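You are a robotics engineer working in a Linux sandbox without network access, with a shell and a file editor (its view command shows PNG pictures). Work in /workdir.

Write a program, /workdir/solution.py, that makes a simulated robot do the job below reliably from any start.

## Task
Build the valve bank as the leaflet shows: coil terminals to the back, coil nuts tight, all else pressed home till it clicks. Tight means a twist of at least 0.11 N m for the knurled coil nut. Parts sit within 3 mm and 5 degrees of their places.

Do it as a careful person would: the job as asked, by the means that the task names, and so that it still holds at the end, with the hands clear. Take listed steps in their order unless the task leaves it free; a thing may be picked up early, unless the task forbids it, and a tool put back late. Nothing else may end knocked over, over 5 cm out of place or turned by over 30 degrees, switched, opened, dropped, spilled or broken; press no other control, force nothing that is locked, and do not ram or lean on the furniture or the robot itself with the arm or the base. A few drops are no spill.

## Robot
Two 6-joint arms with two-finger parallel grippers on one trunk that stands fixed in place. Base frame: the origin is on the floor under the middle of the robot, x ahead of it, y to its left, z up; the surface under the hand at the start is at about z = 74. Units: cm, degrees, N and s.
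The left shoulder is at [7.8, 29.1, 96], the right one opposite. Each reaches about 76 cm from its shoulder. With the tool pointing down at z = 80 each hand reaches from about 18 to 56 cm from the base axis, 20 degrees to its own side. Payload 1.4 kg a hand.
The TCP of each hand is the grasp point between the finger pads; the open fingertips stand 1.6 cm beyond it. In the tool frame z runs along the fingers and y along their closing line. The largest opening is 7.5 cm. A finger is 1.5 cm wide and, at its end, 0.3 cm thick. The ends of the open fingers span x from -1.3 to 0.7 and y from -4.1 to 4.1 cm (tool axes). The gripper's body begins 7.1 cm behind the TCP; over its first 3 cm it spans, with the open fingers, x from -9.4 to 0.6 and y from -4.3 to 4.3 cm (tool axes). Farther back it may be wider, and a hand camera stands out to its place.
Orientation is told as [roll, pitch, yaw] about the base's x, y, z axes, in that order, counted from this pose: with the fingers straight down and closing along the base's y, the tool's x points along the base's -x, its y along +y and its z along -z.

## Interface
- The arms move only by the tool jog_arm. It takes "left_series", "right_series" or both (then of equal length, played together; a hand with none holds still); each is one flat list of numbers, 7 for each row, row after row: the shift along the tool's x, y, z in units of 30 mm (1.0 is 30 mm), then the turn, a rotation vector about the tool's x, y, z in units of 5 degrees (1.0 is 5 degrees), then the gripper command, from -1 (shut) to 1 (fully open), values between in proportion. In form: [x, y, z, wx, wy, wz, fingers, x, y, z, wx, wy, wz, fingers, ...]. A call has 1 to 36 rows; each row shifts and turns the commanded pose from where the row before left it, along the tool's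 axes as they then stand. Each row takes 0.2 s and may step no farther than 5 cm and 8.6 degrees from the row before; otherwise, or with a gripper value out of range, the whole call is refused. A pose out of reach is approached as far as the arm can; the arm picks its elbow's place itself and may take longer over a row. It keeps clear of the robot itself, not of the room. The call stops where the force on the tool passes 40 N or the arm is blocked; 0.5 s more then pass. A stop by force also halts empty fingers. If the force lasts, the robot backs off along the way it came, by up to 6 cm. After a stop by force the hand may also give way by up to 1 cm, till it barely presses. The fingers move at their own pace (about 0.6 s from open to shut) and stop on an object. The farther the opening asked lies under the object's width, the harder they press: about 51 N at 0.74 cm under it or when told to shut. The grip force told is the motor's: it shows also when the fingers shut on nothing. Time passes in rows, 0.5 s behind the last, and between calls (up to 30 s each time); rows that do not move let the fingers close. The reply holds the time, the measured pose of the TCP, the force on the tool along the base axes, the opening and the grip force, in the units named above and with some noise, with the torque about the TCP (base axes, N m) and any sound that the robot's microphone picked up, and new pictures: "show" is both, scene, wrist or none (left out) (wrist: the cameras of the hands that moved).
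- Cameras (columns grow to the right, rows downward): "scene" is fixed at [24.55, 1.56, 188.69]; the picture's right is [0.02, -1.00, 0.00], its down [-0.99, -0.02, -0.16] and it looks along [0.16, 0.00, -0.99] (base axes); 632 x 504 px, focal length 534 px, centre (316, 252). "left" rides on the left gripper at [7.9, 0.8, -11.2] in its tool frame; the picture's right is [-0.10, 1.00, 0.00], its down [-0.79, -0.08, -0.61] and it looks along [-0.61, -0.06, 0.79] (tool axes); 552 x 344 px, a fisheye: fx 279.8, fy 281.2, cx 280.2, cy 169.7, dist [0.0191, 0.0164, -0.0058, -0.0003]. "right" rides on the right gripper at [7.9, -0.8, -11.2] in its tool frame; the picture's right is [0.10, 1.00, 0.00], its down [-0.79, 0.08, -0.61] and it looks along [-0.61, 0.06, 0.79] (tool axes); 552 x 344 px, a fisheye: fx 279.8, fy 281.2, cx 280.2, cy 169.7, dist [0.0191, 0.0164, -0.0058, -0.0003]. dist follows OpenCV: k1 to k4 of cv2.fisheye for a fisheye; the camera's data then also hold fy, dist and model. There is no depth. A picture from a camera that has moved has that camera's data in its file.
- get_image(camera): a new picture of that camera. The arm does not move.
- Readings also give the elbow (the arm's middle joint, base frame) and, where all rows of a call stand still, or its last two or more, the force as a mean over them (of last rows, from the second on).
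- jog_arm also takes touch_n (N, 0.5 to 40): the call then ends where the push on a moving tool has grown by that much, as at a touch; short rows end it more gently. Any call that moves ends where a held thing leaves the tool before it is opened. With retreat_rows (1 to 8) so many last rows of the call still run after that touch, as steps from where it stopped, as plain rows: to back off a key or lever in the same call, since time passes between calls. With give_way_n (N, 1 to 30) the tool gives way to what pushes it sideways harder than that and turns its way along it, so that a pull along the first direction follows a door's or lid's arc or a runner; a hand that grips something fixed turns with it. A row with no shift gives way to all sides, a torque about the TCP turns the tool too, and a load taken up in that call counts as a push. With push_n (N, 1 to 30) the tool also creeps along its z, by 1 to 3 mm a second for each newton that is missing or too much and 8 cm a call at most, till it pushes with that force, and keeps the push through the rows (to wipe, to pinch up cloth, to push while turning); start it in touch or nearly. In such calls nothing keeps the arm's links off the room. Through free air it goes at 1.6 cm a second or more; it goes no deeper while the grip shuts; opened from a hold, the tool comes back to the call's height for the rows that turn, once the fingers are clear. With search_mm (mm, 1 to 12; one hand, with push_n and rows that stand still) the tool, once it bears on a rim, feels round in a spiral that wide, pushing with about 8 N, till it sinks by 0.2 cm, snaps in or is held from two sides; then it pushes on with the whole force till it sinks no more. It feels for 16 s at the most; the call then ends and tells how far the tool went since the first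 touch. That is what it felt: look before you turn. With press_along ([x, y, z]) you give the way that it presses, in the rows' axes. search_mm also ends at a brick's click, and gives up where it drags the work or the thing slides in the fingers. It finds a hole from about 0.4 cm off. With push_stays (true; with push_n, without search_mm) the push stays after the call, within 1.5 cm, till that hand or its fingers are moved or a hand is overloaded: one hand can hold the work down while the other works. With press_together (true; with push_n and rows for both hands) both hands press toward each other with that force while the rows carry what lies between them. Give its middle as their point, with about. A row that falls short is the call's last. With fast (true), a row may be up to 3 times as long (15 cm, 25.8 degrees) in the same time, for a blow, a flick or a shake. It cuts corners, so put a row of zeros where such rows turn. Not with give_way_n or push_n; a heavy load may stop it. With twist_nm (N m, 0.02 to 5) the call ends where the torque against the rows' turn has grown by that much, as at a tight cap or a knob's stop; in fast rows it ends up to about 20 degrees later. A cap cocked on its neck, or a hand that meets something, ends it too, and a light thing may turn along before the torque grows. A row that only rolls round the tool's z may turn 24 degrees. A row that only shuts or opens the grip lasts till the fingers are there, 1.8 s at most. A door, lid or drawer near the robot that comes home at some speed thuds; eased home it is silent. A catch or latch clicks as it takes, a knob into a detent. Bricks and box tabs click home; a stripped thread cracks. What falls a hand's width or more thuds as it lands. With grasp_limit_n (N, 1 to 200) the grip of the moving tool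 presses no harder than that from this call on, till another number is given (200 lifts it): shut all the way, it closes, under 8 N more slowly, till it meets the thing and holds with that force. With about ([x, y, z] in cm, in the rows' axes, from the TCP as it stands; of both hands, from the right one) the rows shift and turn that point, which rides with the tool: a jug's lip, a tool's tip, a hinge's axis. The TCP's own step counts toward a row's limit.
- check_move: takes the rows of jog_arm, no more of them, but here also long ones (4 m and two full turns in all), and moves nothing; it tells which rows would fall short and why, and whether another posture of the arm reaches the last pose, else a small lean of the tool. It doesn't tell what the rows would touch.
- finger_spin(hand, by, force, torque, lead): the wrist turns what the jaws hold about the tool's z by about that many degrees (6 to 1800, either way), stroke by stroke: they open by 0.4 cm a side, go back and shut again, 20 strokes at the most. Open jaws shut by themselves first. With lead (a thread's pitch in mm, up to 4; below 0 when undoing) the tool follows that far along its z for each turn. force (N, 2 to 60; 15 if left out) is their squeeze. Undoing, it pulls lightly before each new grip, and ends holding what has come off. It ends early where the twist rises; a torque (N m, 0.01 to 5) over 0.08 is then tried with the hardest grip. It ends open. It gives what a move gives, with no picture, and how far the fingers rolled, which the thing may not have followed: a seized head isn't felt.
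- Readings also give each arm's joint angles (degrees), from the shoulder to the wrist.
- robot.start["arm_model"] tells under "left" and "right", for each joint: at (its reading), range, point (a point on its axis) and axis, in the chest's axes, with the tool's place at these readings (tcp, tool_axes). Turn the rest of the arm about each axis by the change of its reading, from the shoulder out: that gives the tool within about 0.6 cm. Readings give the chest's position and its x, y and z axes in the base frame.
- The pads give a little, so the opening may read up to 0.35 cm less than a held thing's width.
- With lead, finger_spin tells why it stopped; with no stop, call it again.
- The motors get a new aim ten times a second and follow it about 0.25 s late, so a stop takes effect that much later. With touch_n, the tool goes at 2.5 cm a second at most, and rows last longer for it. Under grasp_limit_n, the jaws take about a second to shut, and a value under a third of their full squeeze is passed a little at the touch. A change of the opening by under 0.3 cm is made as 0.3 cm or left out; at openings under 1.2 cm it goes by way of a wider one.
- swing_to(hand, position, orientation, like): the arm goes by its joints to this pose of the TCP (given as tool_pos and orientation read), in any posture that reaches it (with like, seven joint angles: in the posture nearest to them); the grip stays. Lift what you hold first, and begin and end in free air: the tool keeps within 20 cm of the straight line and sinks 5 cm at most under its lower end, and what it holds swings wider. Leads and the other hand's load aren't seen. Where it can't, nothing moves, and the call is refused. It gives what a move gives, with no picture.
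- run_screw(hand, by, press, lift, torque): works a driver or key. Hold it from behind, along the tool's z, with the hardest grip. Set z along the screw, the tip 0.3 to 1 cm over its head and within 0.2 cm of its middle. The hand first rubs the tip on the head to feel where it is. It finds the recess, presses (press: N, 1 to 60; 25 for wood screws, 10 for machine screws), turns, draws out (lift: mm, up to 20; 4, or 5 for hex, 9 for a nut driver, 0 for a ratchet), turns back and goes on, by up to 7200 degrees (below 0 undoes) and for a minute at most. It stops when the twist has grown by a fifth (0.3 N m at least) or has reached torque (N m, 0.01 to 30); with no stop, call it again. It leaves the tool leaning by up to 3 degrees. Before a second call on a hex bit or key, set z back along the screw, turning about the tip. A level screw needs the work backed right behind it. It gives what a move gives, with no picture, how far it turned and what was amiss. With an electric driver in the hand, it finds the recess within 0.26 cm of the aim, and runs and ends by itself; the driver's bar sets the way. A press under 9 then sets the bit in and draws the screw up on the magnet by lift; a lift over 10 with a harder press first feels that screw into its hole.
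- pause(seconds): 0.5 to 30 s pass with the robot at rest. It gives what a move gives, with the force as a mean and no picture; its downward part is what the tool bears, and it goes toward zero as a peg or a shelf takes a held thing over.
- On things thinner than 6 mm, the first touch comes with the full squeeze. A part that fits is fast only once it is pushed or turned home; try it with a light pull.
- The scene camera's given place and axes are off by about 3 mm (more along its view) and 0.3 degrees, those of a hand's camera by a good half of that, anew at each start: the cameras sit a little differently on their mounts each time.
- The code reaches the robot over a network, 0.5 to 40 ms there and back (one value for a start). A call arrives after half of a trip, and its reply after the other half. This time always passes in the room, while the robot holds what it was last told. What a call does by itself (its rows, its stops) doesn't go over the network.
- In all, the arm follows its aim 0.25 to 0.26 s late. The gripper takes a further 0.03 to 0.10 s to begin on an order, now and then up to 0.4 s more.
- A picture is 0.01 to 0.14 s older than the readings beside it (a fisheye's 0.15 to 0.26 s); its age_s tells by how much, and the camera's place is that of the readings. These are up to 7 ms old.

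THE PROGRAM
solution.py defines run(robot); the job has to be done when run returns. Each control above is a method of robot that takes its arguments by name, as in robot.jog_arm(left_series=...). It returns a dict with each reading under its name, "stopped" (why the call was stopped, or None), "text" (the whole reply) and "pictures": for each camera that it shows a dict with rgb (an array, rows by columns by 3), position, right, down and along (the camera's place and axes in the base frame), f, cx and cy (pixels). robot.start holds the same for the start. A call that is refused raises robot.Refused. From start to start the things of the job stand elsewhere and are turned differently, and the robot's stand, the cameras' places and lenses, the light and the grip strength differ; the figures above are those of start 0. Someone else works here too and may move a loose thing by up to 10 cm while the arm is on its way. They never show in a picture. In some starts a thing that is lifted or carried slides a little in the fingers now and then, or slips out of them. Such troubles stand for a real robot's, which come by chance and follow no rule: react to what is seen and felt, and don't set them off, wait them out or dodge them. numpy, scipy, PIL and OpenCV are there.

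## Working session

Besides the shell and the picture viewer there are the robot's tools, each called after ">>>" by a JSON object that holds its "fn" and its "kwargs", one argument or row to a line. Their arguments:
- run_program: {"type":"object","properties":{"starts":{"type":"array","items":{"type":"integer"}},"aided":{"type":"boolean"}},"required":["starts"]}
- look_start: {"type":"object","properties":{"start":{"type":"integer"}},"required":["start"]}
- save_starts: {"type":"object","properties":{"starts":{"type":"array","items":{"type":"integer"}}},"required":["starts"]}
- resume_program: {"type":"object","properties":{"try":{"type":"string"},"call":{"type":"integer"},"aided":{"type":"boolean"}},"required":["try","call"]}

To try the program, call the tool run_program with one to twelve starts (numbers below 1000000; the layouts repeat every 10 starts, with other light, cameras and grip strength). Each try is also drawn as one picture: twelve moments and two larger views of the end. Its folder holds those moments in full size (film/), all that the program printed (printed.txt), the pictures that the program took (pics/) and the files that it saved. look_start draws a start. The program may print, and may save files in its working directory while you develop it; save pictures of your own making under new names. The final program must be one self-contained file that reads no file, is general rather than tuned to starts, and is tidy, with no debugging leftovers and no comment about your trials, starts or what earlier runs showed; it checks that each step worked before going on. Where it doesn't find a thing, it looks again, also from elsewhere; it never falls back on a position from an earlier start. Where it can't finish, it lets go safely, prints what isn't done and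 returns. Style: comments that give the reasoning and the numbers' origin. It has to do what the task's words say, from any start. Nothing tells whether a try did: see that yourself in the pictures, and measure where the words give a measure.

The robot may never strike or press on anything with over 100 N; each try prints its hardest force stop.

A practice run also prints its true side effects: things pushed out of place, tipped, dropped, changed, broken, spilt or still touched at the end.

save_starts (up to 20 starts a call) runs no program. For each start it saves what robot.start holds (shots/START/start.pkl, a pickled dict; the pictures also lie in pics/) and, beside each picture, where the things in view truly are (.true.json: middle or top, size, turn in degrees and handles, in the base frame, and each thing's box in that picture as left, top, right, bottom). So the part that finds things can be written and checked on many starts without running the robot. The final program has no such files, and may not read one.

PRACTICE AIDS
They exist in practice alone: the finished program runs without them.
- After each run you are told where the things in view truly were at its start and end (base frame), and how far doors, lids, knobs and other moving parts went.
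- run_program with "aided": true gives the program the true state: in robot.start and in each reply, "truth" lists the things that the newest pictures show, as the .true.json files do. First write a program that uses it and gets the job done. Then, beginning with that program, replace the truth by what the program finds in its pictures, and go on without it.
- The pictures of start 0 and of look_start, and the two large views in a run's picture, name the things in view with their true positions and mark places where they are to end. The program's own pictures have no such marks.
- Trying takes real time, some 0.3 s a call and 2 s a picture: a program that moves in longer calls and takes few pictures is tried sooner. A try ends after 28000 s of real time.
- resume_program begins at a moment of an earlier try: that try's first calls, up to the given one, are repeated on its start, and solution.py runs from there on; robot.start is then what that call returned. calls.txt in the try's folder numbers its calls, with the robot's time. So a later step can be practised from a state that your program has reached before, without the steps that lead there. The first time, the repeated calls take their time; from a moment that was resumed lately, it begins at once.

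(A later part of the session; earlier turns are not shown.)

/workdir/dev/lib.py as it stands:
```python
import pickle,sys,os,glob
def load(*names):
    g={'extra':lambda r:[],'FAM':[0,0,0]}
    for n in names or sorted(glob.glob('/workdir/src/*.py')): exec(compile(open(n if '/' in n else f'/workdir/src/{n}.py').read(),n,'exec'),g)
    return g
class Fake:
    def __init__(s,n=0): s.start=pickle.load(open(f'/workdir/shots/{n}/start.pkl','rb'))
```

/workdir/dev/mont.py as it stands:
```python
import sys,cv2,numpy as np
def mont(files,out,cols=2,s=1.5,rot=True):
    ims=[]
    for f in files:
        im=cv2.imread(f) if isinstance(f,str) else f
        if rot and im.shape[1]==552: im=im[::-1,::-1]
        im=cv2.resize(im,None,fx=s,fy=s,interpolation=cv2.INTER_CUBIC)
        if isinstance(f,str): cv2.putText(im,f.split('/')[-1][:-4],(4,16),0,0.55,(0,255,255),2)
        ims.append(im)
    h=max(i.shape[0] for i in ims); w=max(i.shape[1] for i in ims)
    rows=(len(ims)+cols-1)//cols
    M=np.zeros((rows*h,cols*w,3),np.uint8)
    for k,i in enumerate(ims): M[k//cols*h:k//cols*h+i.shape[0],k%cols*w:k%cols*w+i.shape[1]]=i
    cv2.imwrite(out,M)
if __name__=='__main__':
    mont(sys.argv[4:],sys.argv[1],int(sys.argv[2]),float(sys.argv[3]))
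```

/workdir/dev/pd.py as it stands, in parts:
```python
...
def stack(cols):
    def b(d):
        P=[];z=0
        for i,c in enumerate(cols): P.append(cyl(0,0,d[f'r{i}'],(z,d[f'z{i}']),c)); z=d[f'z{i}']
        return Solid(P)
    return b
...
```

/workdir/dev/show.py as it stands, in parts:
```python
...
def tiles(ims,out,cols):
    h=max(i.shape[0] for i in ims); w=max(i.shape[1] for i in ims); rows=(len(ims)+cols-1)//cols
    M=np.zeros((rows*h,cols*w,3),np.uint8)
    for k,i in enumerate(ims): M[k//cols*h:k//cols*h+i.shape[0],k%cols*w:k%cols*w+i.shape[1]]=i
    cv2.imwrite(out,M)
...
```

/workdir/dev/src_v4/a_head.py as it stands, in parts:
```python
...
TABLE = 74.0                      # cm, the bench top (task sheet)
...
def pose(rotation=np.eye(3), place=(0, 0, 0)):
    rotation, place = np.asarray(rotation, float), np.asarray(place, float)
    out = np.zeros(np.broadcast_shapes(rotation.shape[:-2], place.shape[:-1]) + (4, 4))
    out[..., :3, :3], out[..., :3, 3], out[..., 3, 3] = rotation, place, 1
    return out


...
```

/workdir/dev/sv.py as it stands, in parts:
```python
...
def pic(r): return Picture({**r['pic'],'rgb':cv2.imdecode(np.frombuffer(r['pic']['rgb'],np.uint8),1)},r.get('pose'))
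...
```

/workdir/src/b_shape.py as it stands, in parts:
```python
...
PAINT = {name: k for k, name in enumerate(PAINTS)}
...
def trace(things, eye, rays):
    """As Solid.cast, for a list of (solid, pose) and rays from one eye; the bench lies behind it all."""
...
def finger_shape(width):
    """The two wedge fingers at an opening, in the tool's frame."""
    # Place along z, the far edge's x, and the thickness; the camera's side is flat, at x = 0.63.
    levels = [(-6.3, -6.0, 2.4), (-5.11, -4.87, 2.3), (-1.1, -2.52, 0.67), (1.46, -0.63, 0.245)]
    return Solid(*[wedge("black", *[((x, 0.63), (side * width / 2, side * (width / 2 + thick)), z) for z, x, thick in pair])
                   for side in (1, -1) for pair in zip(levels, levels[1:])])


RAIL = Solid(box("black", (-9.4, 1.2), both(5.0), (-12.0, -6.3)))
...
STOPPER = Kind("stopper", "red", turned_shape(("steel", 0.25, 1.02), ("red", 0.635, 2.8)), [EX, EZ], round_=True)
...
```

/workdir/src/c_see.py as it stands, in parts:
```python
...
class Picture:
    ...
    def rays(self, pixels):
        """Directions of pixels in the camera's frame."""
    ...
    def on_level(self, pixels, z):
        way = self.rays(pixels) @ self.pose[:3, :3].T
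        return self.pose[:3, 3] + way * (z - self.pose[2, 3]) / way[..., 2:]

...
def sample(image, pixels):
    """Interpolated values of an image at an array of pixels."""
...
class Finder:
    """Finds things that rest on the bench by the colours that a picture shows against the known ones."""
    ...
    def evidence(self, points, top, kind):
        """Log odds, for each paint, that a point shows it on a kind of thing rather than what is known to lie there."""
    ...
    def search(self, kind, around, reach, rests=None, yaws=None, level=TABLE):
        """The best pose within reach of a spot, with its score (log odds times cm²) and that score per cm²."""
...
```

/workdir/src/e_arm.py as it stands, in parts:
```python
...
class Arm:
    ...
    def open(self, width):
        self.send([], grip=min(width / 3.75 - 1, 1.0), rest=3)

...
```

```bash
cd /workdir; cat src/i_job.py
```

```text
# ---------------------------------------------------------------- the job

class Step:
    """One part of the leaflet: its place on the manifold, how deep it goes in (cm), and the steps that it sits on."""

    def __init__(self, name, kind, place, depth, *hosts):
        self.name, self.kind, self.place, self.depth, self.hosts = name, kind, place, depth, hosts
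        self.thing, self.done, self.tries = None, False, 0
        self.fast = kind is COIL_KIND           # whether it has clicked or come tight; a coil only slides on
        # A nut is let go on the tip of its tube, after a first twist of 4 times 15 degrees at least.
        self.run, self.lift = (4, 0.0) if kind is NUT_KIND else (0, depth)
        self.seat = self.start = self.support = None

    def locate(self, manifold):
        self.seat = manifold @ self.place
        self.start = shift(0, 0, self.depth - self.lift) @ self.seat
        self.support = self.seat[2, 3] + self.depth * (self.kind in (STOPPER, SILENCER, NIPPLE, GAUGE))


def leaflet_steps():
    """The parts in the leaflet's order."""
    *valves, plate = [Step(kind.name, kind, shift(0.08, y, DECK), PIN) for kind, y in zip(VALVES + [PLATE], STATIONS)]
    coils = [Step("coil on the " + v.name, COIL_KIND, v.place @ shift(TUBE, 0, BODY), TIP - BODY, v) for v in valves]
    nuts = [Step("nut on the " + v.name, NUT_KIND, c.place @ shift(0, 0, COIL), TIP - BODY - COIL, v, c)
            for v, c in zip(valves, coils)]

    def plug(name, kind, port, *hosts):
        stem = kind.solid.pegs[0, 4]
        return Step(name, kind, port @ shift(0, 0, -stem), stem, *hosts)

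    stoppers = [plug("stopper in the " + v.name, STOPPER, v.place @ shift(FRONT_PORT, 0, BODY), v) for v in valves[2:]]
    # In each pair of end ports the back one comes first, since the hand comes in from the front.
    names, kinds = ("back silencer", "front silencer", "gauge", "nipple"), (SILENCER, SILENCER, GAUGE, NIPPLE)
    ends = [plug(name, kind, shift(*port, DECK)) for name, kind, port in zip(names, kinds, END_PORTS)]
    return valves + [plate] + coils + nuts + stoppers + ends


class Job:
    """Works through the leaflet. One hand works at a time, while the other waits at the side."""

    def __init__(self, robot):
        self.robot, self.steps, self.bench = robot, leaflet_steps(), None
        self.hands = [Hand(robot, side) for side in ("left", "right")]
        self.cleared = []           # spots from which a part was to be moved early
        self.unsure = False         # whether a mishap calls for a new look at everything
        for hand in self.hands:
            hand.reset_aim()

    def use(self, hand):
        self.hands[hand is self.hands[0]].park()
        if not hand.calibrated:
            hand.calibrate()
        return hand

    def handiest(self, price_for):
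        """The hand with the lowest price, or the one that is already out if it is nearly as good."""
        prices = [price_for(hand)[0] + 3 * (abs(hand.q[0]) > PARK[0] - 6) for hand in self.hands]
        if min(prices) == np.inf:
            raise Snag("neither hand can get there")
        return self.use(self.hands[np.argmin(prices)])

    # -- finding

    def survey(self):
        for hand in self.hands:
            hand.park()
        data = self.robot.get_image(camera="scene") #DEBUG
        REC.append(dict(tag='survey',t=self.hands[0].reply['time'],side='scene',pic=small(data['pictures']['scene']),truth=data.get('truth'))); log('    look',len(REC)-1,'survey') #DEBUG
        picture = Picture(data["pictures"]["scene"])
        if self.bench is None:
            self.bench = Bench(picture)
            for hand in self.hands:
                hand.bench = self.bench
            for step in self.steps:
                step.locate(self.bench.manifold.pose)
        self.bench.survey(picture, [step.kind for step in self.steps if not step.thing])

    def hunt(self, kind):
        """Seeks a part that the scene camera does not show clearly with the hand cameras.

        First come the likely spots on the open bench, then all of the bench, then the spots on and by other things.
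        """
        bench, (x, y, _) = self.bench, self.bench.manifold.middle
        likely, doubtful = [[(spot, 2.5, 0) for spot in spots] for spots in bench.suspects(kind)]
        # The strip right behind the bank shows only from the side.
        behind = [(np.array([x + 8, y + 9 * side, TABLE]), 10, -75 * side) for side in (1, -1)]
        grid = [(np.array([ahead, across, TABLE]), 12, 0) for ahead in (48, 62, 35) for across in (8, -8, 28, -28, 46, -46)]
        for spot, reach, yaw in likely + behind + grid + doubtful:
            hand = self.use(min(self.hands, key=lambda h: norm(h.base - spot)))
            TAG[0]='hunt '+kind.name #DEBUG
            with contextlib.suppress(Snag):
                picture = hand.view(spot, 9 + reach / 2, yaw, 10)
                finder, level = Finder(picture, hand.others(), bench.covers), bench.floor[cells(spot)] if reach < 3 else TABLE
                spots = [spot] if reach < 3 else [s for p in (kind.paint, "steel") for s in finder.seeds(kind, p, spot, reach)[:2]]
                for near in spots:
                    place, share = finder.identify(Thing(kind, shift(near[0], near[1], level) @ kind.rests[0]), 2.5, level)
                    if share > 0.4 and bench.is_new(Thing(kind, place), 2):
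                        say('== hunted',kind.name,place[:3,3],kind.rest_of(place),share) #DEBUG
                        return bench.loose.append(Thing(kind, place))
        bench.mirages = [thing for thing in bench.mirages if thing.kind is not kind]
        raise Snag("it is nowhere to be seen")

    # -- fetching

    def confirm(self, thing):
        """Looks at a part from where the camera sees it best; if it is not there, it was moved or was a glint or a shadow."""
        hand = self.use(min(self.hands, key=lambda h: norm(h.base - thing.middle)))
        TAG[0]='confirm '+thing.kind.name #DEBUG
        if not any(hand.sight(hand.view(thing.middle, 10, yaw, 15), thing) for yaw in (0, 30)):
            self.bench.mirages.append(thing)
            raise Snag("the part is not where it was")

    def approach(self, plan, aside, limit):
        """Brings a hand over the part and has a close look, till the best grip is the one that the hand is set for."""
        thing, hand = plan.thing, None

        def favour(picks):
            price = self.bench.shunned(picks.tool)
            if hand is None:
                return price
            change = 1.5 * (picks.arm != self.hands.index(hand)) + np.minimum(norm(turn_of(inverse(hand.tool) @ picks.tool)) / 20, 2)
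            # Each look shifts the prices a little, so changing the grip yet again gets dearer.
            return price + change * max(5 * (looks - 1), 1)

        for looks in range(6):
            choice = plan.choose(favour, aside, limit)
            if choice is None:
                return None
            picks, best, _ = choice
            tool = picks.tool[best]
            say('   pick',thing.kind.name,'LR'[picks.arm[best]],thing.middle,'lean',np.degrees(np.arcsin(-tool[2,0])),'yaw',np.degrees(np.arctan2(-tool[0,1],tool[1,1])),'w',plan.grips.widths[picks.grip[best]],'$',picks.price[best],plan.total,choice[2],picks.skewed[best],quiet=True) #DEBUG
            if hand is self.hands[picks.arm[best]] and norm(turn_of(inverse(hand.tool) @ tool)) < 20:
                return choice
            hand = self.use(self.hands[picks.arm[best]])
            self.bench.failed.append(tool)
            hand.hover(tool, 4.5, 7.5)
            TAG[0]='pick '+thing.kind.name #DEBUG
            if hand.sight(hand.look(), thing):
                self.bench.failed.pop()
            else:
                self.confirm(thing)
                hand = None
        raise Snag("the looks at the part do not agree")

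    def fetch(self, thing, step, aside=False, limit=13):
        """Picks a part up, setting it down and gripping it anew until a hand holds it as its seat needs.

        With aside it is only taken to a free spot. Gives the hand, or None if all grips cost more than the limit.
        """
        plan = Plan(self.bench, self.hands, thing, step)
        for _ in range(6):
            choice = self.approach(plan, aside, limit)
            if choice is None:
                return None
            picks, best, home = choice
            hand, grip = self.hands[picks.arm[best]], picks.grip[best]
            self.bench.failed.append(picks.tool[best])
            point, width = carry(picks.places[picks.place[best]], plan.grips.points[grip]), plan.grips.widths[grip]
            holds = hand.grasp(thing, picks.tool[best], point, width, picks.widest(hand, best, width))
            self.bench.failed.pop()
            if not holds:
                continue
            if home:
                return hand
            TAG[0]='put' #DEBUG
            stop = plan.stops.best(picks.arm[best], grip, plan.onward)
            hand.set_down(plan.stops.places[plan.stops.place[stop]], plan.stops.tool[stop], plan.stops.gap[stop])
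            if aside:
                return hand
        raise Snag("no grip suits the seat")

    def step_for(self, kind):
        return next(step for step in self.steps if step.kind is kind and not step.thing)

    def awkward(self, thing):
        """Whether a part has fallen on the bank, or lies behind it where it will be hard to get at once that has grown."""
        x, y, z = carry(inverse(self.bench.manifold.pose), thing.middle)
        if sum(norm(thing.middle - spot) < 1.5 for spot in self.cleared) > 2 or not -5 < x < 25:
            return False
        if x < 5:
            return z > DECK
        last = max(k for k, step in enumerate(self.steps) if step.kind is thing.kind)
        others, bank = self.bench.things(thing), [Thing(step.kind, step.seat) for step in self.steps[:last] if not step.thing]
        later = pick_price(self.hands, others + bank, thing)
        log('   later',thing.kind.name,thing.middle,later) #DEBUG
        return later > 7 and later >= pick_price(self.hands, others, thing) + 1.5

    def bring_forward(self):
        """Moves such parts to a free spot first."""
        while len(self.cleared) < 30 and (thing := next(filter(self.awkward, self.bench.loose), None)):
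            say('== early',thing.kind.name,thing.middle) #DEBUG
            self.cleared.append(thing.middle)
            if not self.fetch(thing, self.step_for(thing.kind), aside=True):
                self.make_way(thing)

    def best_drag(self, thing, others):
        """The cheapest way to drag a part to where a hand can take it: the price of both, the hand, its pose, the way and the force."""
        points, best = carry(thing.pose, thing.kind.solid.points), (40.0, None, None, None, None)
        level, heights, ways = points[:, 2].min(), height_map(others), []
        for length, ahead in itertools.product((6, 10, 16), spin(EZ, ROUND)[:, :3, 0]):
            # The fingers start 1 cm off and the soft arm trails its command, so the part gets some 2 cm less far.
            way, end = length * ahead, (length - 2) * ahead
            swath = heights[cells(points + np.linspace(0.05, 1.0, 16)[:, None, None] * way)] > level + 0.1
            # A part on the bank may brush what stands there, but it has to end on the bare bench, far from the edge.
            if (swath.mean() <= 0.1 * (level > TABLE + 1) and heights[cells(points + end)].max() < TABLE + 0.1
                    and self.bench.covers(thing.middle + way + 12 * ahead)):
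                there = Thing(thing.kind, shift(end + (TABLE - level) * EZ) @ thing.pose)
                # Where it still cannot be taken, getting it nearer to a shoulder is progress too.
                nearer = max(min(norm((there.middle - hand.base)[:2]) for hand in self.hands) - 40, 16)
                ways.append((min(pick_price(self.hands, others, there), nearer) + 0.3 * length, way))
        space = Space(others, level)
        for (price, way), hand in itertools.product(sorted(ways, key=lambda w: w[0]), self.hands):
            if price + 1 < best[0] and norm((thing.middle - hand.base)[:2]) < 76:
                more, tool, force = hand.drag_pose(space, thing, way)
                best = (price + more, hand, tool, way, force) if price + more < best[0] else best
        return best

    def make_way(self, thing):
        """For a part that is hard to take: moves a neighbour that is in the way, drags it clear, or else makes do."""
        self.confirm(thing)
        price, hand, tool, way, force = self.best_drag(thing, self.bench.things(thing))
        bold = pick_price(self.hands, self.bench.things(thing), thing, True)
        say('== hard',thing.kind.name,thing.middle,price,bold,way) #DEBUG
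        for other in sorted(self.bench.loose, key=lambda t: norm(t.middle - thing.middle))[1:4]:
            without = self.bench.things(thing, other)
            eased = min(pick_price(self.hands, without, thing, True), self.best_drag(thing, without)[0])
            if eased + 4 <= min(price, bold) and norm(other.middle - thing.middle) < 15:
                say('== blocker',other.kind.name,other.middle,eased) #DEBUG
                if self.fetch(other, self.step_for(other.kind), aside=True):
                    return
        if hand and price < bold + 8:
            TAG[0]='drag'; say('== drag',thing.kind.name,thing.middle,way,'lean',np.degrees(np.arccos(-tool[2,2])),tool[:3,:3].ravel()) #DEBUG
            self.use(hand).drag(thing, tool, way, force)
            self.survey()
        elif not self.fetch(thing, self.step_for(thing.kind), aside=True, limit=99):
            raise Snag("no hand can take it")

    # -- building

    def place(self, step):
        """Fetches a step's part and puts it on its seat; gives the hand and whether it clicked."""
        for _ in range(5):
            if not self.bench.at_hand(step.kind):
                self.survey()
            if not self.bench.at_hand(step.kind):
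                self.hunt(step.kind)
            self.bring_forward()
            things = sorted(self.bench.at_hand(step.kind), key=lambda t: norm(t.middle - step.seat[:3, 3])
                            + 30 * sum(norm(t.middle - tool[:3, 3]) < 3 for tool in self.bench.failed))
            for thing in things:
                hand = self.fetch(thing, step)
                if hand:
                    TAG[0]='insert '+step.name #DEBUG
                    return hand, hand.insert(step)
            if things:
                self.make_way(things[0])
        raise Snag("no hand can take it")

    def check(self, step, hand=None):
        """Measures how far a part is off its seat, from where a hand is or else from other sides; None if it is gone."""
        TAG[0]='check '+step.name #DEBUG
        off = hand.see_fitted(hand.look(), step) if hand else None
        for yaw in (0, 35, -35):
            if off is None:
                hand = self.use(self.hands[int(step.seat[1, 3] < 0)])
                off = hand.see_fitted(hand.view(step.seat[:3, 3], 8, yaw, 25), step)
        say('    off',step.name,off,[x[1:] for x in truths(hand.reply,step.thing.middle,1.5) if step.kind.name.split()[0] in x[0]]) #DEBUG
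        return off

    def secure(self, step, hand=None, clicked=False):
        """Sees to it that a part that is on its seat is home, or tight."""
        for pushes in range(9):
            off = self.check(step, hand)
            if off is None and not clicked:
                self.bench.built.remove(step.thing)
                step.thing, step.fast = None, step.kind is COIL_KIND
                raise Snag("the part is not on its seat")
            high = 0 if off is None else off[2]
            step.fast |= clicked
            if step.kind in (COIL_KIND, NUT_KIND):
                if step.fast and high < 0.3:
                    return
            # A part looks flush 1 mm before its click, so it is pushed on from other sides till that is heard.
            # One that has clicked earlier may well be home still; then two pushes change nothing.
            elif clicked or high < 0.6 and pushes >= (2 if step.fast else 8):
                return
            if step.kind is NUT_KIND:
                hand, clicked = self.handiest(lambda h: h.stroke_pose(step)), True
                TAG[0]='screw' #DEBUG
                hand.tighten(step, high)
            else:
                hand = self.handiest(lambda h: h.tap_pose(step))
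                TAG[0]='tap' #DEBUG
                clicked = hand.tap(step)
        raise Snag("the part does not go home")

    def recover(self):
        """Empties the hands and has a new look at the bench."""
        for hand in self.hands:
            try:
                hand.check_load()
                if hand.thing:
                    hand.put_away()
            except Snag:
                if hand.thing:
                    hand.let_go(0.7)
        self.survey()

    def attempt(self, name, tries, action):
        """Tries an action, with a fresh look after each mishap; tells whether it worked."""
        for _ in range(tries):
            try:
                if self.unsure:
                    self.recover()
                self.unsure = True
                action()
                self.unsure = False
                return True
            except (Snag, self.robot.Refused, ValueError, IndexError) as snag:
                print(f"{name}: {snag}")
                log('SNAG',name,repr(snag),[f.name for f in __import__('traceback').extract_tb(snag.__traceback__)][-4:]) #DEBUG
        return False

    def next_step(self):
        """The first step that is left. One that has failed 8 times waits till the end, and gets 4 more tries then."""
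        for hand in self.hands:
            # A pop tells that something near the hand has been levered out, so all that is pressed home again.
            for spot, step in itertools.product(hand.pops, self.steps):
                step.done &= step.kind in (COIL_KIND, NUT_KIND) or norm((step.seat[:3, 3] - spot)[:2]) > 6
            hand.pops = []
        left = [step for step in self.steps if not step.done and step.tries < 12 and all(host.done for host in step.hosts)]
        return min(left, key=lambda step: step.tries // 8, default=None)

    def build(self):
        if not self.attempt("survey", 3, self.survey):
            return
        # Plans count on each arm's true reach, so both are calibrated first.
        for hand in self.hands[::-1]:
            self.attempt("calibration", 2, lambda: self.use(hand))
        while step := self.next_step():
            if SKIP(step): step.tries=99; continue #DEBUG
            if not step.tries: say('=====',step.name,self.hands[0].reply['time'],self.hands[1].reply['time'],round(time.time()-T0)); dump() #DEBUG
            step.tries += 1
            step.done = self.attempt(step.name, 1, lambda: self.secure(step, *([] if step.thing else self.place(step))))


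def run(robot):
    job = Job(robot)
    try:
        job.build()
    finally:
        dump() #DEBUG
        for hand in job.hands:
            job.attempt("clearing the hands", 2, hand.park)
    missing = [step.name + " (no click heard)" * step.done for step in job.steps if not (step.done and step.fast)]
    print("Not done: " + ", ".join(missing) if missing else "The valve bank is built.")
```

```bash
cd /workdir; cat dev/o1.py; cat dev/zoom.py; cat dev/sv.py; cat dev/rec.py; cat dev/mk.sh
```

```text
# stem direction of lying stoppers in the pick looks
from sv import *
np.set_printoptions(precision=2)
kind={'stopper':STOPPER,'nipple':NIPPLE,'silencer':SILENCER}[os.environ.get('K','stopper')]
cov=lambda p:(np.abs(p[...,0]-54)<36)&(np.abs(p[...,1]+10)<58); out=[]
for d in sorted(sum([glob.glob('/workdir/runs/'+a+'*/rec.pkl') for a in sys.argv[1:]],[])):
    R=pickle.load(open(d,'rb'))
    for l in open(d.replace('rec.pkl','log.txt')):
        m=re.match(r'   pick (.*) [LR] \[(.*?)\]',l)
        if m: name,mid=m[1],np.array(m[2].split(),float)
        if l.startswith('    look'): k=int(l.split()[1])
        if l.startswith('      find '+kind.name) and k<len(R) and R[k]['tag'].startswith('pick') and mid[2]<75:
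            r=R[k]; P=pic(r); F=Finder(P,[(finger_shape(r['width']),r['tool']),(RAIL,r['tool'])],cov)
            s,m,p=F.search(kind,mid,2.0,[0]); yaw=np.degrees(np.arctan2(*(p[:3,:3]@kind.rests[0][:3,:3].T)[1::-1,0]))
            s2,m2,p2=F.search(kind,mid,2.0,[0],yaws=yaw+180+np.array([-15,0,15]))
            f=[Fit(P,[(kind.solid,q)],F.known,carry(q,kind.solid.middle),spread(0.3,0.3,0.4,1,1,8),7,2.5) for q in (p,p2)]
            facing=p[:3,2]@unit(P.pose[:3,3]-mid)
            out.append((d.split('/')[-2],k,s,s2,f[0].share,f[0].count,f[1].share,f[1].count,facing,P.project(mid),np.degrees(np.arctan2(p[1,2],p[0,2]))))
            o=out[-1]; print(f"{o[0]} {k} dir {o[-1]:.0f} s {s:.1f}/{s2:.1f} sh {o[4]:.2f}({o[5]})/{o[6]:.2f}({o[7]}) cap-to-cam {facing:.2f} {mid[:2].round()}",flush=True)
pickle.dump(out,open('o1.pkl','wb'))
# zoom.py scale cols RUN:idx[:cx:cy] ... ; crop 110x110 px round the fingertips
import sys,pickle,cv2,numpy as np,glob
sys.path.insert(0,'/workdir/dev')
from show import tiles
s=float(sys.argv[1]); cols=int(sys.argv[2]); ims=[]; C={}; plain='plain' in sys.argv
for x in sys.argv[3:]:
    if x=='plain': continue
    run,i,*c=x.split(':'); cx,cy,h=(list(map(int,c))+[282,140,65][len(c):])
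    if run not in C: C[run]=pickle.load(open(glob.glob('/workdir/runs/'+run+'*')[0]+'/rec.pkl','rb'))
    r=C[run][int(i)]; rgb=cv2.imdecode(np.frombuffer(r['pic']['rgb'],np.uint8),1)
    im=cv2.resize(np.ascontiguousarray(rgb[...,::-1]),None,fx=s,fy=s,interpolation=cv2.INTER_CUBIC)
    im=(255*(im/255.)**0.7).astype(np.uint8)
    for f in [] if plain else r['fits']:
        for p,g in zip(f['pixels'],f['matched']):
            u,v=np.rint((p+.5)*s-.5).astype(int); im[v-1:v+1,u-1:u+1]=(0,255,0) if g>0.3 else (255,0,255)
    im=np.ascontiguousarray(im[int((cy-h)*s):int((cy+h)*s),int((cx-h)*s):int((cx+h)*s)][::-1,::-1])
    cv2.putText(im,f"{x} {r['tag']}",(4,14),0,0.45,(0,255,255),1); ims.append(im)
tiles(ims,'/workdir/v/m.png',cols)
# offline surveys: sv.py RUN_startN:idx ...
from lib import *
import re,time
G=load(); OUT=[]; G['log']=lambda *a:OUT.append(a); globals().update(G)
np.set_printoptions(precision=1,suppress=True,linewidth=200)
def pic(r): return Picture({**r['pic'],'rgb':cv2.imdecode(np.frombuffer(r['pic']['rgb'],np.uint8),1)},r.get('pose'))
C={}
def state(run,idx):
    d=glob.glob('/workdir/runs/'+run+'*')[0]
    if d not in C: R=pickle.load(open(d+'/rec.pkl','rb')); C[d]=R,Bench(pic(R[0]))
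    R,B=C[d]; steps=leaflet_steps(); B.built=[]; B.loose=[]; B.mirages=[]
    for s in steps: s.locate(B.manifold.pose)
    for l in open(d+'/log.txt'):
        if l.startswith(f'    look {idx} '): break
        m=re.match(r'    pressed (.*) True (True|False)',l)
        if m:
            s=next(s for s in steps if s.name==m[1])
            if not s.thing: s.thing=Thing(s.kind,s.seat); B.built.append(s.thing)
    return R,B,steps
def truth(r):
    T=r['truth']; T=T['things'] if isinstance(T,dict) else T
    return T or []
if __name__=='__main__':
  for a in sys.argv[1:]:
    run,idx=a.split(':'); R,B,steps=state(run,int(idx)); OUT.clear(); t0=time.time()
    B.survey(pic(R[int(idx)]),[s.kind for s in steps if not s.thing])
    print(a,round(time.time()-t0,1),' | '.join(f"{o[1][:6]} {o[2]} {o[3]} r{o[4]}" for o in OUT if 'found' in o[0] and (os.environ.get('A') or o[1]=='nut')))

import pickle, time, os, sys
np.set_printoptions(precision=2,suppress=True,linewidth=200)
REC=[]; LAGS=[]
TAG=['']
LOGF=[None]
def log(*a):
    if LOGF[0] is None: LOGF[0]=open('log.txt','w',buffering=1)
    print(*[round(float(x),2) if isinstance(x,(float,np.floating)) else x for x in a],file=LOGF[0])
def say(*a,quiet=True):
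    log(*a)
    if not quiet: print(*[round(float(x),2) if isinstance(x,(float,np.floating)) else x for x in a])
def small(p): return {**p,'rgb':cv2.imencode('.jpg',p['rgb'],[1,97,cv2.IMWRITE_JPEG_SAMPLING_FACTOR,cv2.IMWRITE_JPEG_SAMPLING_FACTOR_444])[1].tobytes()}
def dump():
    pickle.dump([{**r,'fits':[dict(pixels=f.edges.pixels.astype('f4'),matched=f.matched.astype('f2'),share=f.share) for f in r.get('fits',[]) if hasattr(f,'edges')]} for r in REC],open('rec.pkl','wb'))
    pickle.dump(LAGS,open('lags.pkl','wb'))
def extra(reply):
    return [l for l in reply['text'].split('\n') if not l.startswith(('time','left_','right_','chest','left j','right j','stops so far'))]
def truths(reply,near,r=2.5):
    T=reply.get('truth'); T=T['things'] if isinstance(T,dict) else T
    return [(x['name'],x['centre'],x['yaw'],x['tilt']) for x in T or [] if norm(np.array(x['centre'])-near)<r]
T0=time.time()


def SKIP(step): return time.time()-T0>4500
#!/bin/bash
cd /workdir; cat src/*.py dev/rec.py "$@" > solution.py; python3 -m py_compile solution.py
```

```bash
cd /workdir; python3 dev/st.py 028_start1 2>&1 | grep -i -A12 stopper | fold -w 230 | head -80
```

```text
pre: | blue: drag drag L40 R45 L20! | green: L-30 L20! | yellow: L-30 L-30 L30s! | orange: L50 R20! | plate: R20! | coil blue: L30+ | coil green: L30+ | coil yellow: L40+ | coil orange: L50+ | nut blue: L30+(14) | nut green: L30+(
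16) | nut yellow: R52 R30+(16) | nut orange: R30+(16) | stopper yellow: R10 R40 L50 <a finger has l> L50 R50 <arm was stoppe> <looks at do no> <looks at do no> <looks at do no> <looks at do no> <looks at do no> <looks at do no> | 
stopper orange: R30 R50+tttttttt | back silencer: R-30+t | front silencer: R40 L-30s+t | gauge: L30+t | nipple: R-30+t R30 L50 R50 L50 R50 L50 <no grip suits > R50 L50 R50 <is not where i> R10 R40 R-40sxsx+t
```

```bash
cd /workdir/dev; cat show.py | head -40; python3 - <<'E'
import pickle
o=pickle.load(open('o1.pkl','rb')); print(len(o))
import collections
print(collections.Counter(x[0] for x in o))
for x in o:
    if x[0]=='028_start1': print(x[1],round(x[-1]),round(x[2],1),round(x[3],1),round(x[4],2),round(x[6],2),round(x[8],2),x[9].round())
E
```

```text
import sys,pickle,cv2,numpy as np
sys.path.insert(0,'/workdir/dev')
from mont import mont
def tiles(ims,out,cols):
    h=max(i.shape[0] for i in ims); w=max(i.shape[1] for i in ims); rows=(len(ims)+cols-1)//cols
    M=np.zeros((rows*h,cols*w,3),np.uint8)
    for k,i in enumerate(ims): M[k//cols*h:k//cols*h+i.shape[0],k%cols*w:k%cols*w+i.shape[1]]=i
    cv2.imwrite(out,M)
if __name__=='__main__':
    R=pickle.load(open('/workdir/runs/004_start0/rec.pkl','rb'))
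    tag=sys.argv[1].split(','); s=float(sys.argv[2]); cols=int(sys.argv[3]); hw,hh=int(sys.argv[4]),int(sys.argv[5])
    sel=[int(x) for x in sys.argv[6:]]
    ims=[]
    for i,r in enumerate(R):
        if r['tag'] in tag and (not sel or i in sel):
            im=r['pic']['rgb'][...,::-1]
            if r['tag']!='scene':
                im=im[::-1,::-1]; cy=344-100; cx=552-280
                if hw<276: im=im[max(0,cy-hh):cy+hh,cx-hw:cx+hw]
            im=cv2.resize(im,None,fx=s,fy=s,interpolation=cv2.INTER_CUBIC); cv2.putText(im,str(i),(4,16),0,0.55,(0,255,255),2); ims.append(im)
    tiles(ims,'/workdir/v/m.png',cols)
139
Counter({'028_start1': 91, '028_start0': 23, '028_start7': 13, '027_start4': 4, '027_start5': 3, '027_start6': 3, '027_start8': 2})
207 -45 9.4 7.1 0.54 0.53 -0.53 [283. 102.]
211 105 18.7 14.3 0.71 0.46 0.92 [280.  71.]
212 105 10.5 6.2 0.69 0.64 -0.12 [276. 153.]
213 105 14.9 11.2 0.87 0.55 0.86 [290.  81.]
217 90 16.2 13.6 0.5 0.6 0.92 [287.  70.]
218 -90 13.4 10.4 0.84 0.65 0.85 [276.  75.]
219 90 15.8 12.8 0.53 0.6 0.92 [289.  67.]
223 -120 12.0 10.9 1.0 0.58 0.92 [275.  72.]
224 60 14.7 13.5 0.76 0.75 0.92 [279.  69.]
225 -120 9.5 6.6 0.84 0.66 0.14 [289. 141.]
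228 -120 15.1 12.2 1.0 0.65 0.92 [274.  71.]
229 60 15.1 13.7 0.75 0.8 0.92 [275.  69.]
230 -120 14.5 11.9 1.0 0.63 0.92 [275.  70.]
231 60 16.2 14.2 0.77 0.83 0.92 [278.  69.]
235 -120 14.2 11.5 1.0 0.64 0.92 [276.  71.]
236 60 15.8 13.6 0.75 0.8 0.92 [277.  73.]
237 -120 13.6 11.3 1.0 0.63 0.92 [280.  72.]
243 -90 13.2 10.3 0.79 0.55 0.84 [284.  69.]
244 75 16.8 13.3 0.76 0.79 0.93 [288.  78.]
245 -105 14.3 11.7 0.78 0.61 0.91 [284.  65.]
246 75 13.5 11.4 0.77 0.73 0.92 [276.  68.]
247 -90 14.0 12.1 0.75 0.57 0.9 [282.  64.]
248 75 13.4 11.0 0.75 0.79 0.92 [276.  65.]
250 -90 13.9 10.8 0.85 0.65 0.85 [286.  71.]
251 75 13.5 11.3 0.74 0.78 0.92 [275.  64.]
252 -90 13.2 10.8 0.87 0.65 0.85 [282.  71.]
253 75 14.2 11.8 0.78 0.76 0.92 [278.  64.]
254 -105 13.5 10.7 0.87 0.66 0.84 [284.  68.]
255 75 13.9 11.5 0.77 0.75 0.92 [274.  67.]
257 -90 13.9 10.9 0.85 0.6 0.85 [286.  73.]
258 75 13.7 11.7 0.77 0.82 0.92 [273.  65.]
259 -90 13.4 10.7 0.83 0.64 0.84 [285.  67.]
260 90 14.1 12.0 0.73 0.74 0.9 [277.  70.]
261 -105 13.8 12.0 0.82 0.62 0.91 [286.  64.]
262 75 13.7 11.2 0.73 0.7 0.91 [274.  61.]
264 -90 14.2 10.9 0.86 0.61 0.85 [291.  71.]
265 75 14.4 11.9 0.76 0.79 0.92 [274.  66.]
266 -105 15.7 11.8 0.96 0.62 0.91 [282.  62.]
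267 75 13.9 11.6 0.74 0.76 0.92 [275.  63.]
268 -105 14.6 11.2 0.95 0.63 0.91 [287.  64.]
269 75 13.3 10.9 0.78 0.72 0.92 [273.  64.]
271 -90 13.4 10.4 0.79 0.61 0.84 [288.  68.]
272 75 14.4 11.8 0.73 0.74 0.92 [274.  68.]
273 -105 14.7 11.7 0.95 0.63 0.91 [290.  64.]
274 75 13.6 11.2 0.79 0.72 0.91 [272.  61.]
275 -105 14.6 12.3 0.95 0.62 0.91 [290.  63.]
276 75 13.4 11.4 0.78 0.74 0.92 [277.  64.]
278 -90 14.0 11.1 0.9 0.66 0.85 [287.  69.]
279 75 14.2 11.7 0.76 0.77 0.92 [272.  68.]
280 -105 15.2 11.6 0.95 0.61 0.91 [284.  61.]
281 75 13.3 11.0 0.76 0.7 0.91 [272.  62.]
282 -105 13.2 10.7 0.83 0.61 0.84 [284.  64.]
283 75 13.1 11.0 0.72 0.76 0.92 [274.  64.]
285 -90 13.1 10.4 0.83 0.58 0.84 [286.  68.]
286 -105 8.9 6.2 0.65 0.52 0.51 [289.  84.]
287 -90 13.6 11.4 0.9 0.65 0.84 [286.  70.]
291 -45 12.7 10.5 0.84 0.82 -0.91 [277.  65.]
357 165 9.4 8.1 0.71 0.55 0.59 [277. 103.]
358 165 13.0 11.3 0.92 0.68 0.86 [278.  75.]
362 75 14.3 13.0 0.73 0.79 0.91 [280.  56.]
363 -105 14.1 11.2 1.0 0.63 0.92 [284.  69.]
364 75 13.8 12.3 0.75 0.73 0.91 [274.  58.]
368 -90 14.2 11.2 0.98 0.61 0.92 [284.  67.]
369 90 14.7 12.5 0.72 0.59 0.91 [277.  58.]
370 -90 14.8 11.5 1.0 0.64 0.92 [290.  67.]
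374 90 14.6 12.4 0.79 0.77 0.92 [278.  62.]
375 -90 14.7 11.3 1.0 0.64 0.92 [289.  71.]
376 90 14.9 12.7 0.55 0.73 0.91 [278.  59.]
380 -90 14.6 11.7 0.94 0.63 0.92 [289.  70.]
381 90 15.4 13.3 0.76 0.76 0.92 [278.  62.]
382 -90 14.0 11.2 1.0 0.63 0.92 [290.  69.]
386 90 14.7 13.0 0.72 0.68 0.91 [276.  60.]
387 -90 14.3 10.6 0.93 0.61 0.92 [283.  68.]
388 90 15.0 13.0 0.73 0.72 0.91 [279.  61.]
393 -90 15.1 11.5 0.97 0.63 0.91 [286.  68.]
394 90 14.6 13.0 0.75 0.74 0.91 [283.  59.]
395 -90 14.5 11.3 0.99 0.63 0.92 [289.  67.]
399 90 14.9 13.2 0.82 0.77 0.92 [277.  62.]
400 -90 14.5 11.6 1.0 0.63 0.91 [287.  67.]
401 90 14.5 12.2 0.71 0.66 0.92 [277.  63.]
405 -90 14.9 11.4 0.91 0.64 0.92 [284.  69.]
406 90 15.8 13.4 0.74 0.71 0.92 [286.  66.]
407 -90 15.0 11.6 0.99 0.63 0.92 [288.  67.]
415 180 9.4 7.3 0.74 0.52 0.6 [279. 110.]
419 105 17.9 13.2 0.87 0.52 0.92 [276.  62.]
420 105 13.0 11.8 0.85 0.79 -0.85 [281.  76.]
421 105 14.1 11.2 0.87 0.57 0.85 [285.  76.]
422 105 12.6 11.8 0.82 0.86 -0.86 [281.  80.]
426 90 17.3 12.4 0.84 0.51 0.91 [278.  60.]
427 90 12.3 10.6 0.77 0.9 -0.92 [281.  66.]
428 90 9.7 6.5 0.79 0.61 0.12 [267. 150.]
```

```bash
cd /workdir; python3 dev/zoom.py 5 5 028_start1:223:275:72:30 028_start1:224:279:69:30 028_start1:225:289:141:30 028_start1:244:288:78:30 028_start1:212:276:153:30 028_start1:291:277:65:30 028_start1:420:281:76:30 028_start1:427:281:66:30 028_start1:428:267:150:30 028_start1:286:289:84:30 plain
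```

```text
(no output)
```

View /workdir/v/m.png

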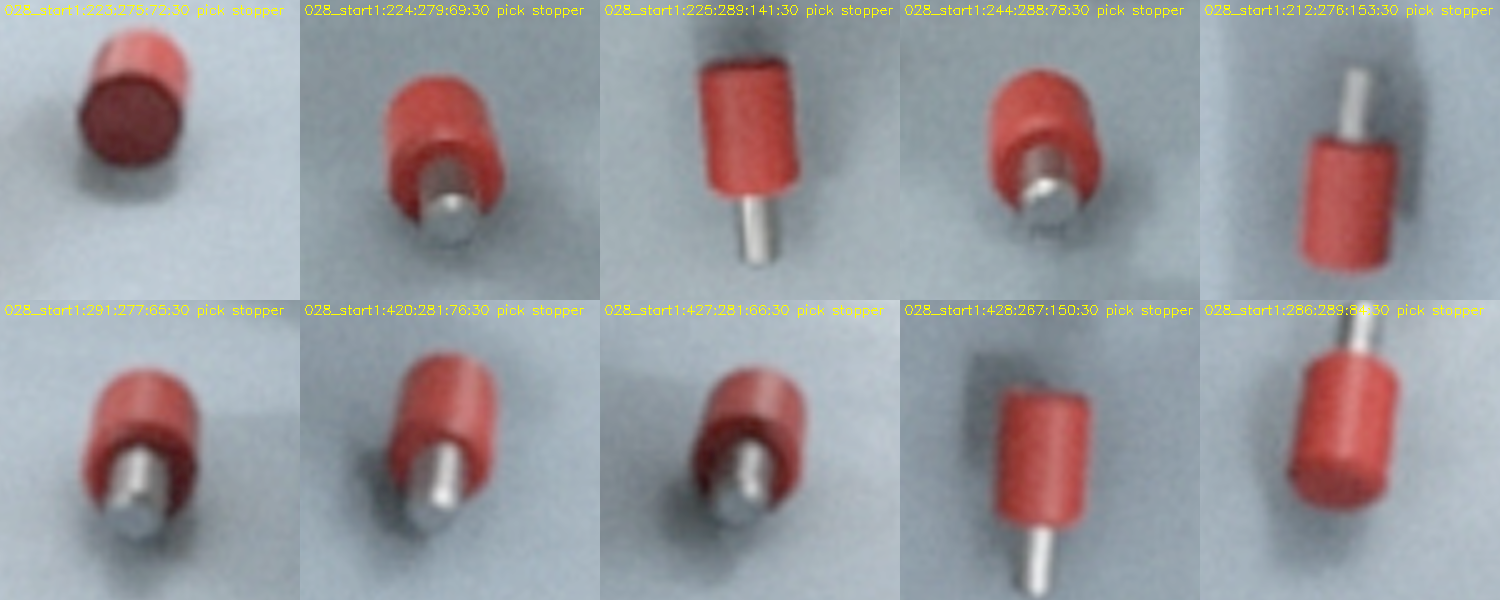

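```bash
cd /workdir/dev; cat > o2.py <<'E'
from sv import *
from show import tiles
kind=STOPPER
cov=lambda p:(np.abs(p[...,0]-54)<36)&(np.abs(p[...,1]+10)<58)
o={(x[0],x[1]):x for x in pickle.load(open('o1.pkl','rb'))}
R=pickle.load(open('/workdir/runs/028_start1/rec.pkl','rb')); ims=[]
for k in (224,244,291,427):
    r=R[k]; P=pic(r); F=Finder(P,[(finger_shape(r['width']),r['tool']),(RAIL,r['tool'])],cov)
    px=o['028_start1',k][9]; mid=P.on_level(px,TABLE+0.635)
    s,m,p=F.search(kind,mid,2.0,[0]); yaw=np.degrees(np.arctan2(*(p[:3,:3]@kind.rests[0][:3,:3].T)[1::-1,0]))
    s2,m2,p2=F.search(kind,mid,2.0,[0],yaws=yaw+180+np.array([-15,0,15]))
    print(k,s,s2,p[:3,3],p2[:3,3],P.pose[:3,3]-mid)
    g=np.stack(np.meshgrid(np.arange(-30,30,0.2)+px[0],np.arange(-30,30,0.2)+px[1]),-1)
    rgb=sample(P.rgb.astype('f4'),g)
    pts=P.on_level(g,TABLE+0.635)
    seen=F.evidence(P.on_level(g[::5,::5],TABLE+0.635),TABLE+1,kind)
    for q in (p,p2):
        far,paint,_=trace([(kind.solid,q)],P.pose[:3,3],(P.rays(g)@P.pose[:3,:3].T).reshape(-1,3)); paint=paint.reshape(300,300)
        im=rgb.copy(); e=(ndimage.maximum_filter(paint,2)!=ndimage.minimum_filter(paint,2)); im[e]=(0,255,0); ims.append(np.ascontiguousarray(im[::-1,::-1,::-1]).astype('u1'))
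    for n in ('red','steel','bench'):
        a=cv2.resize(seen[PAINT[n]].astype('f4'),(300,300),interpolation=0); ims.append(cv2.applyColorMap(np.uint8(np.clip(128+a*31,0,255)),2)[::-1,::-1].copy())
tiles(ims,'/workdir/v/m.png',5)
E
python3 o2.py
```

```text
224 14.70673991791972 13.544457407888045 [34.9 -1.8 74.6] [36.8  1.5 74.6] [ 8.  13.1  6.5]
244 16.81944726657635 13.338721904214964 [ 35.8 -11.4  74.6] [36.7 -7.8 74.6] [ 2.7 15.6  6.2]
291 12.674513846531896 10.44142182441533 [35.2 -5.7 74.6] [37.9 -8.2 74.6] [-11.   10.8   6.9]
427 12.311798460984617 10.548340629871525 [ 36.3 -21.4  74.6] [ 36.3 -17.9  74.6] [  0.3 -15.6   6.6]
```

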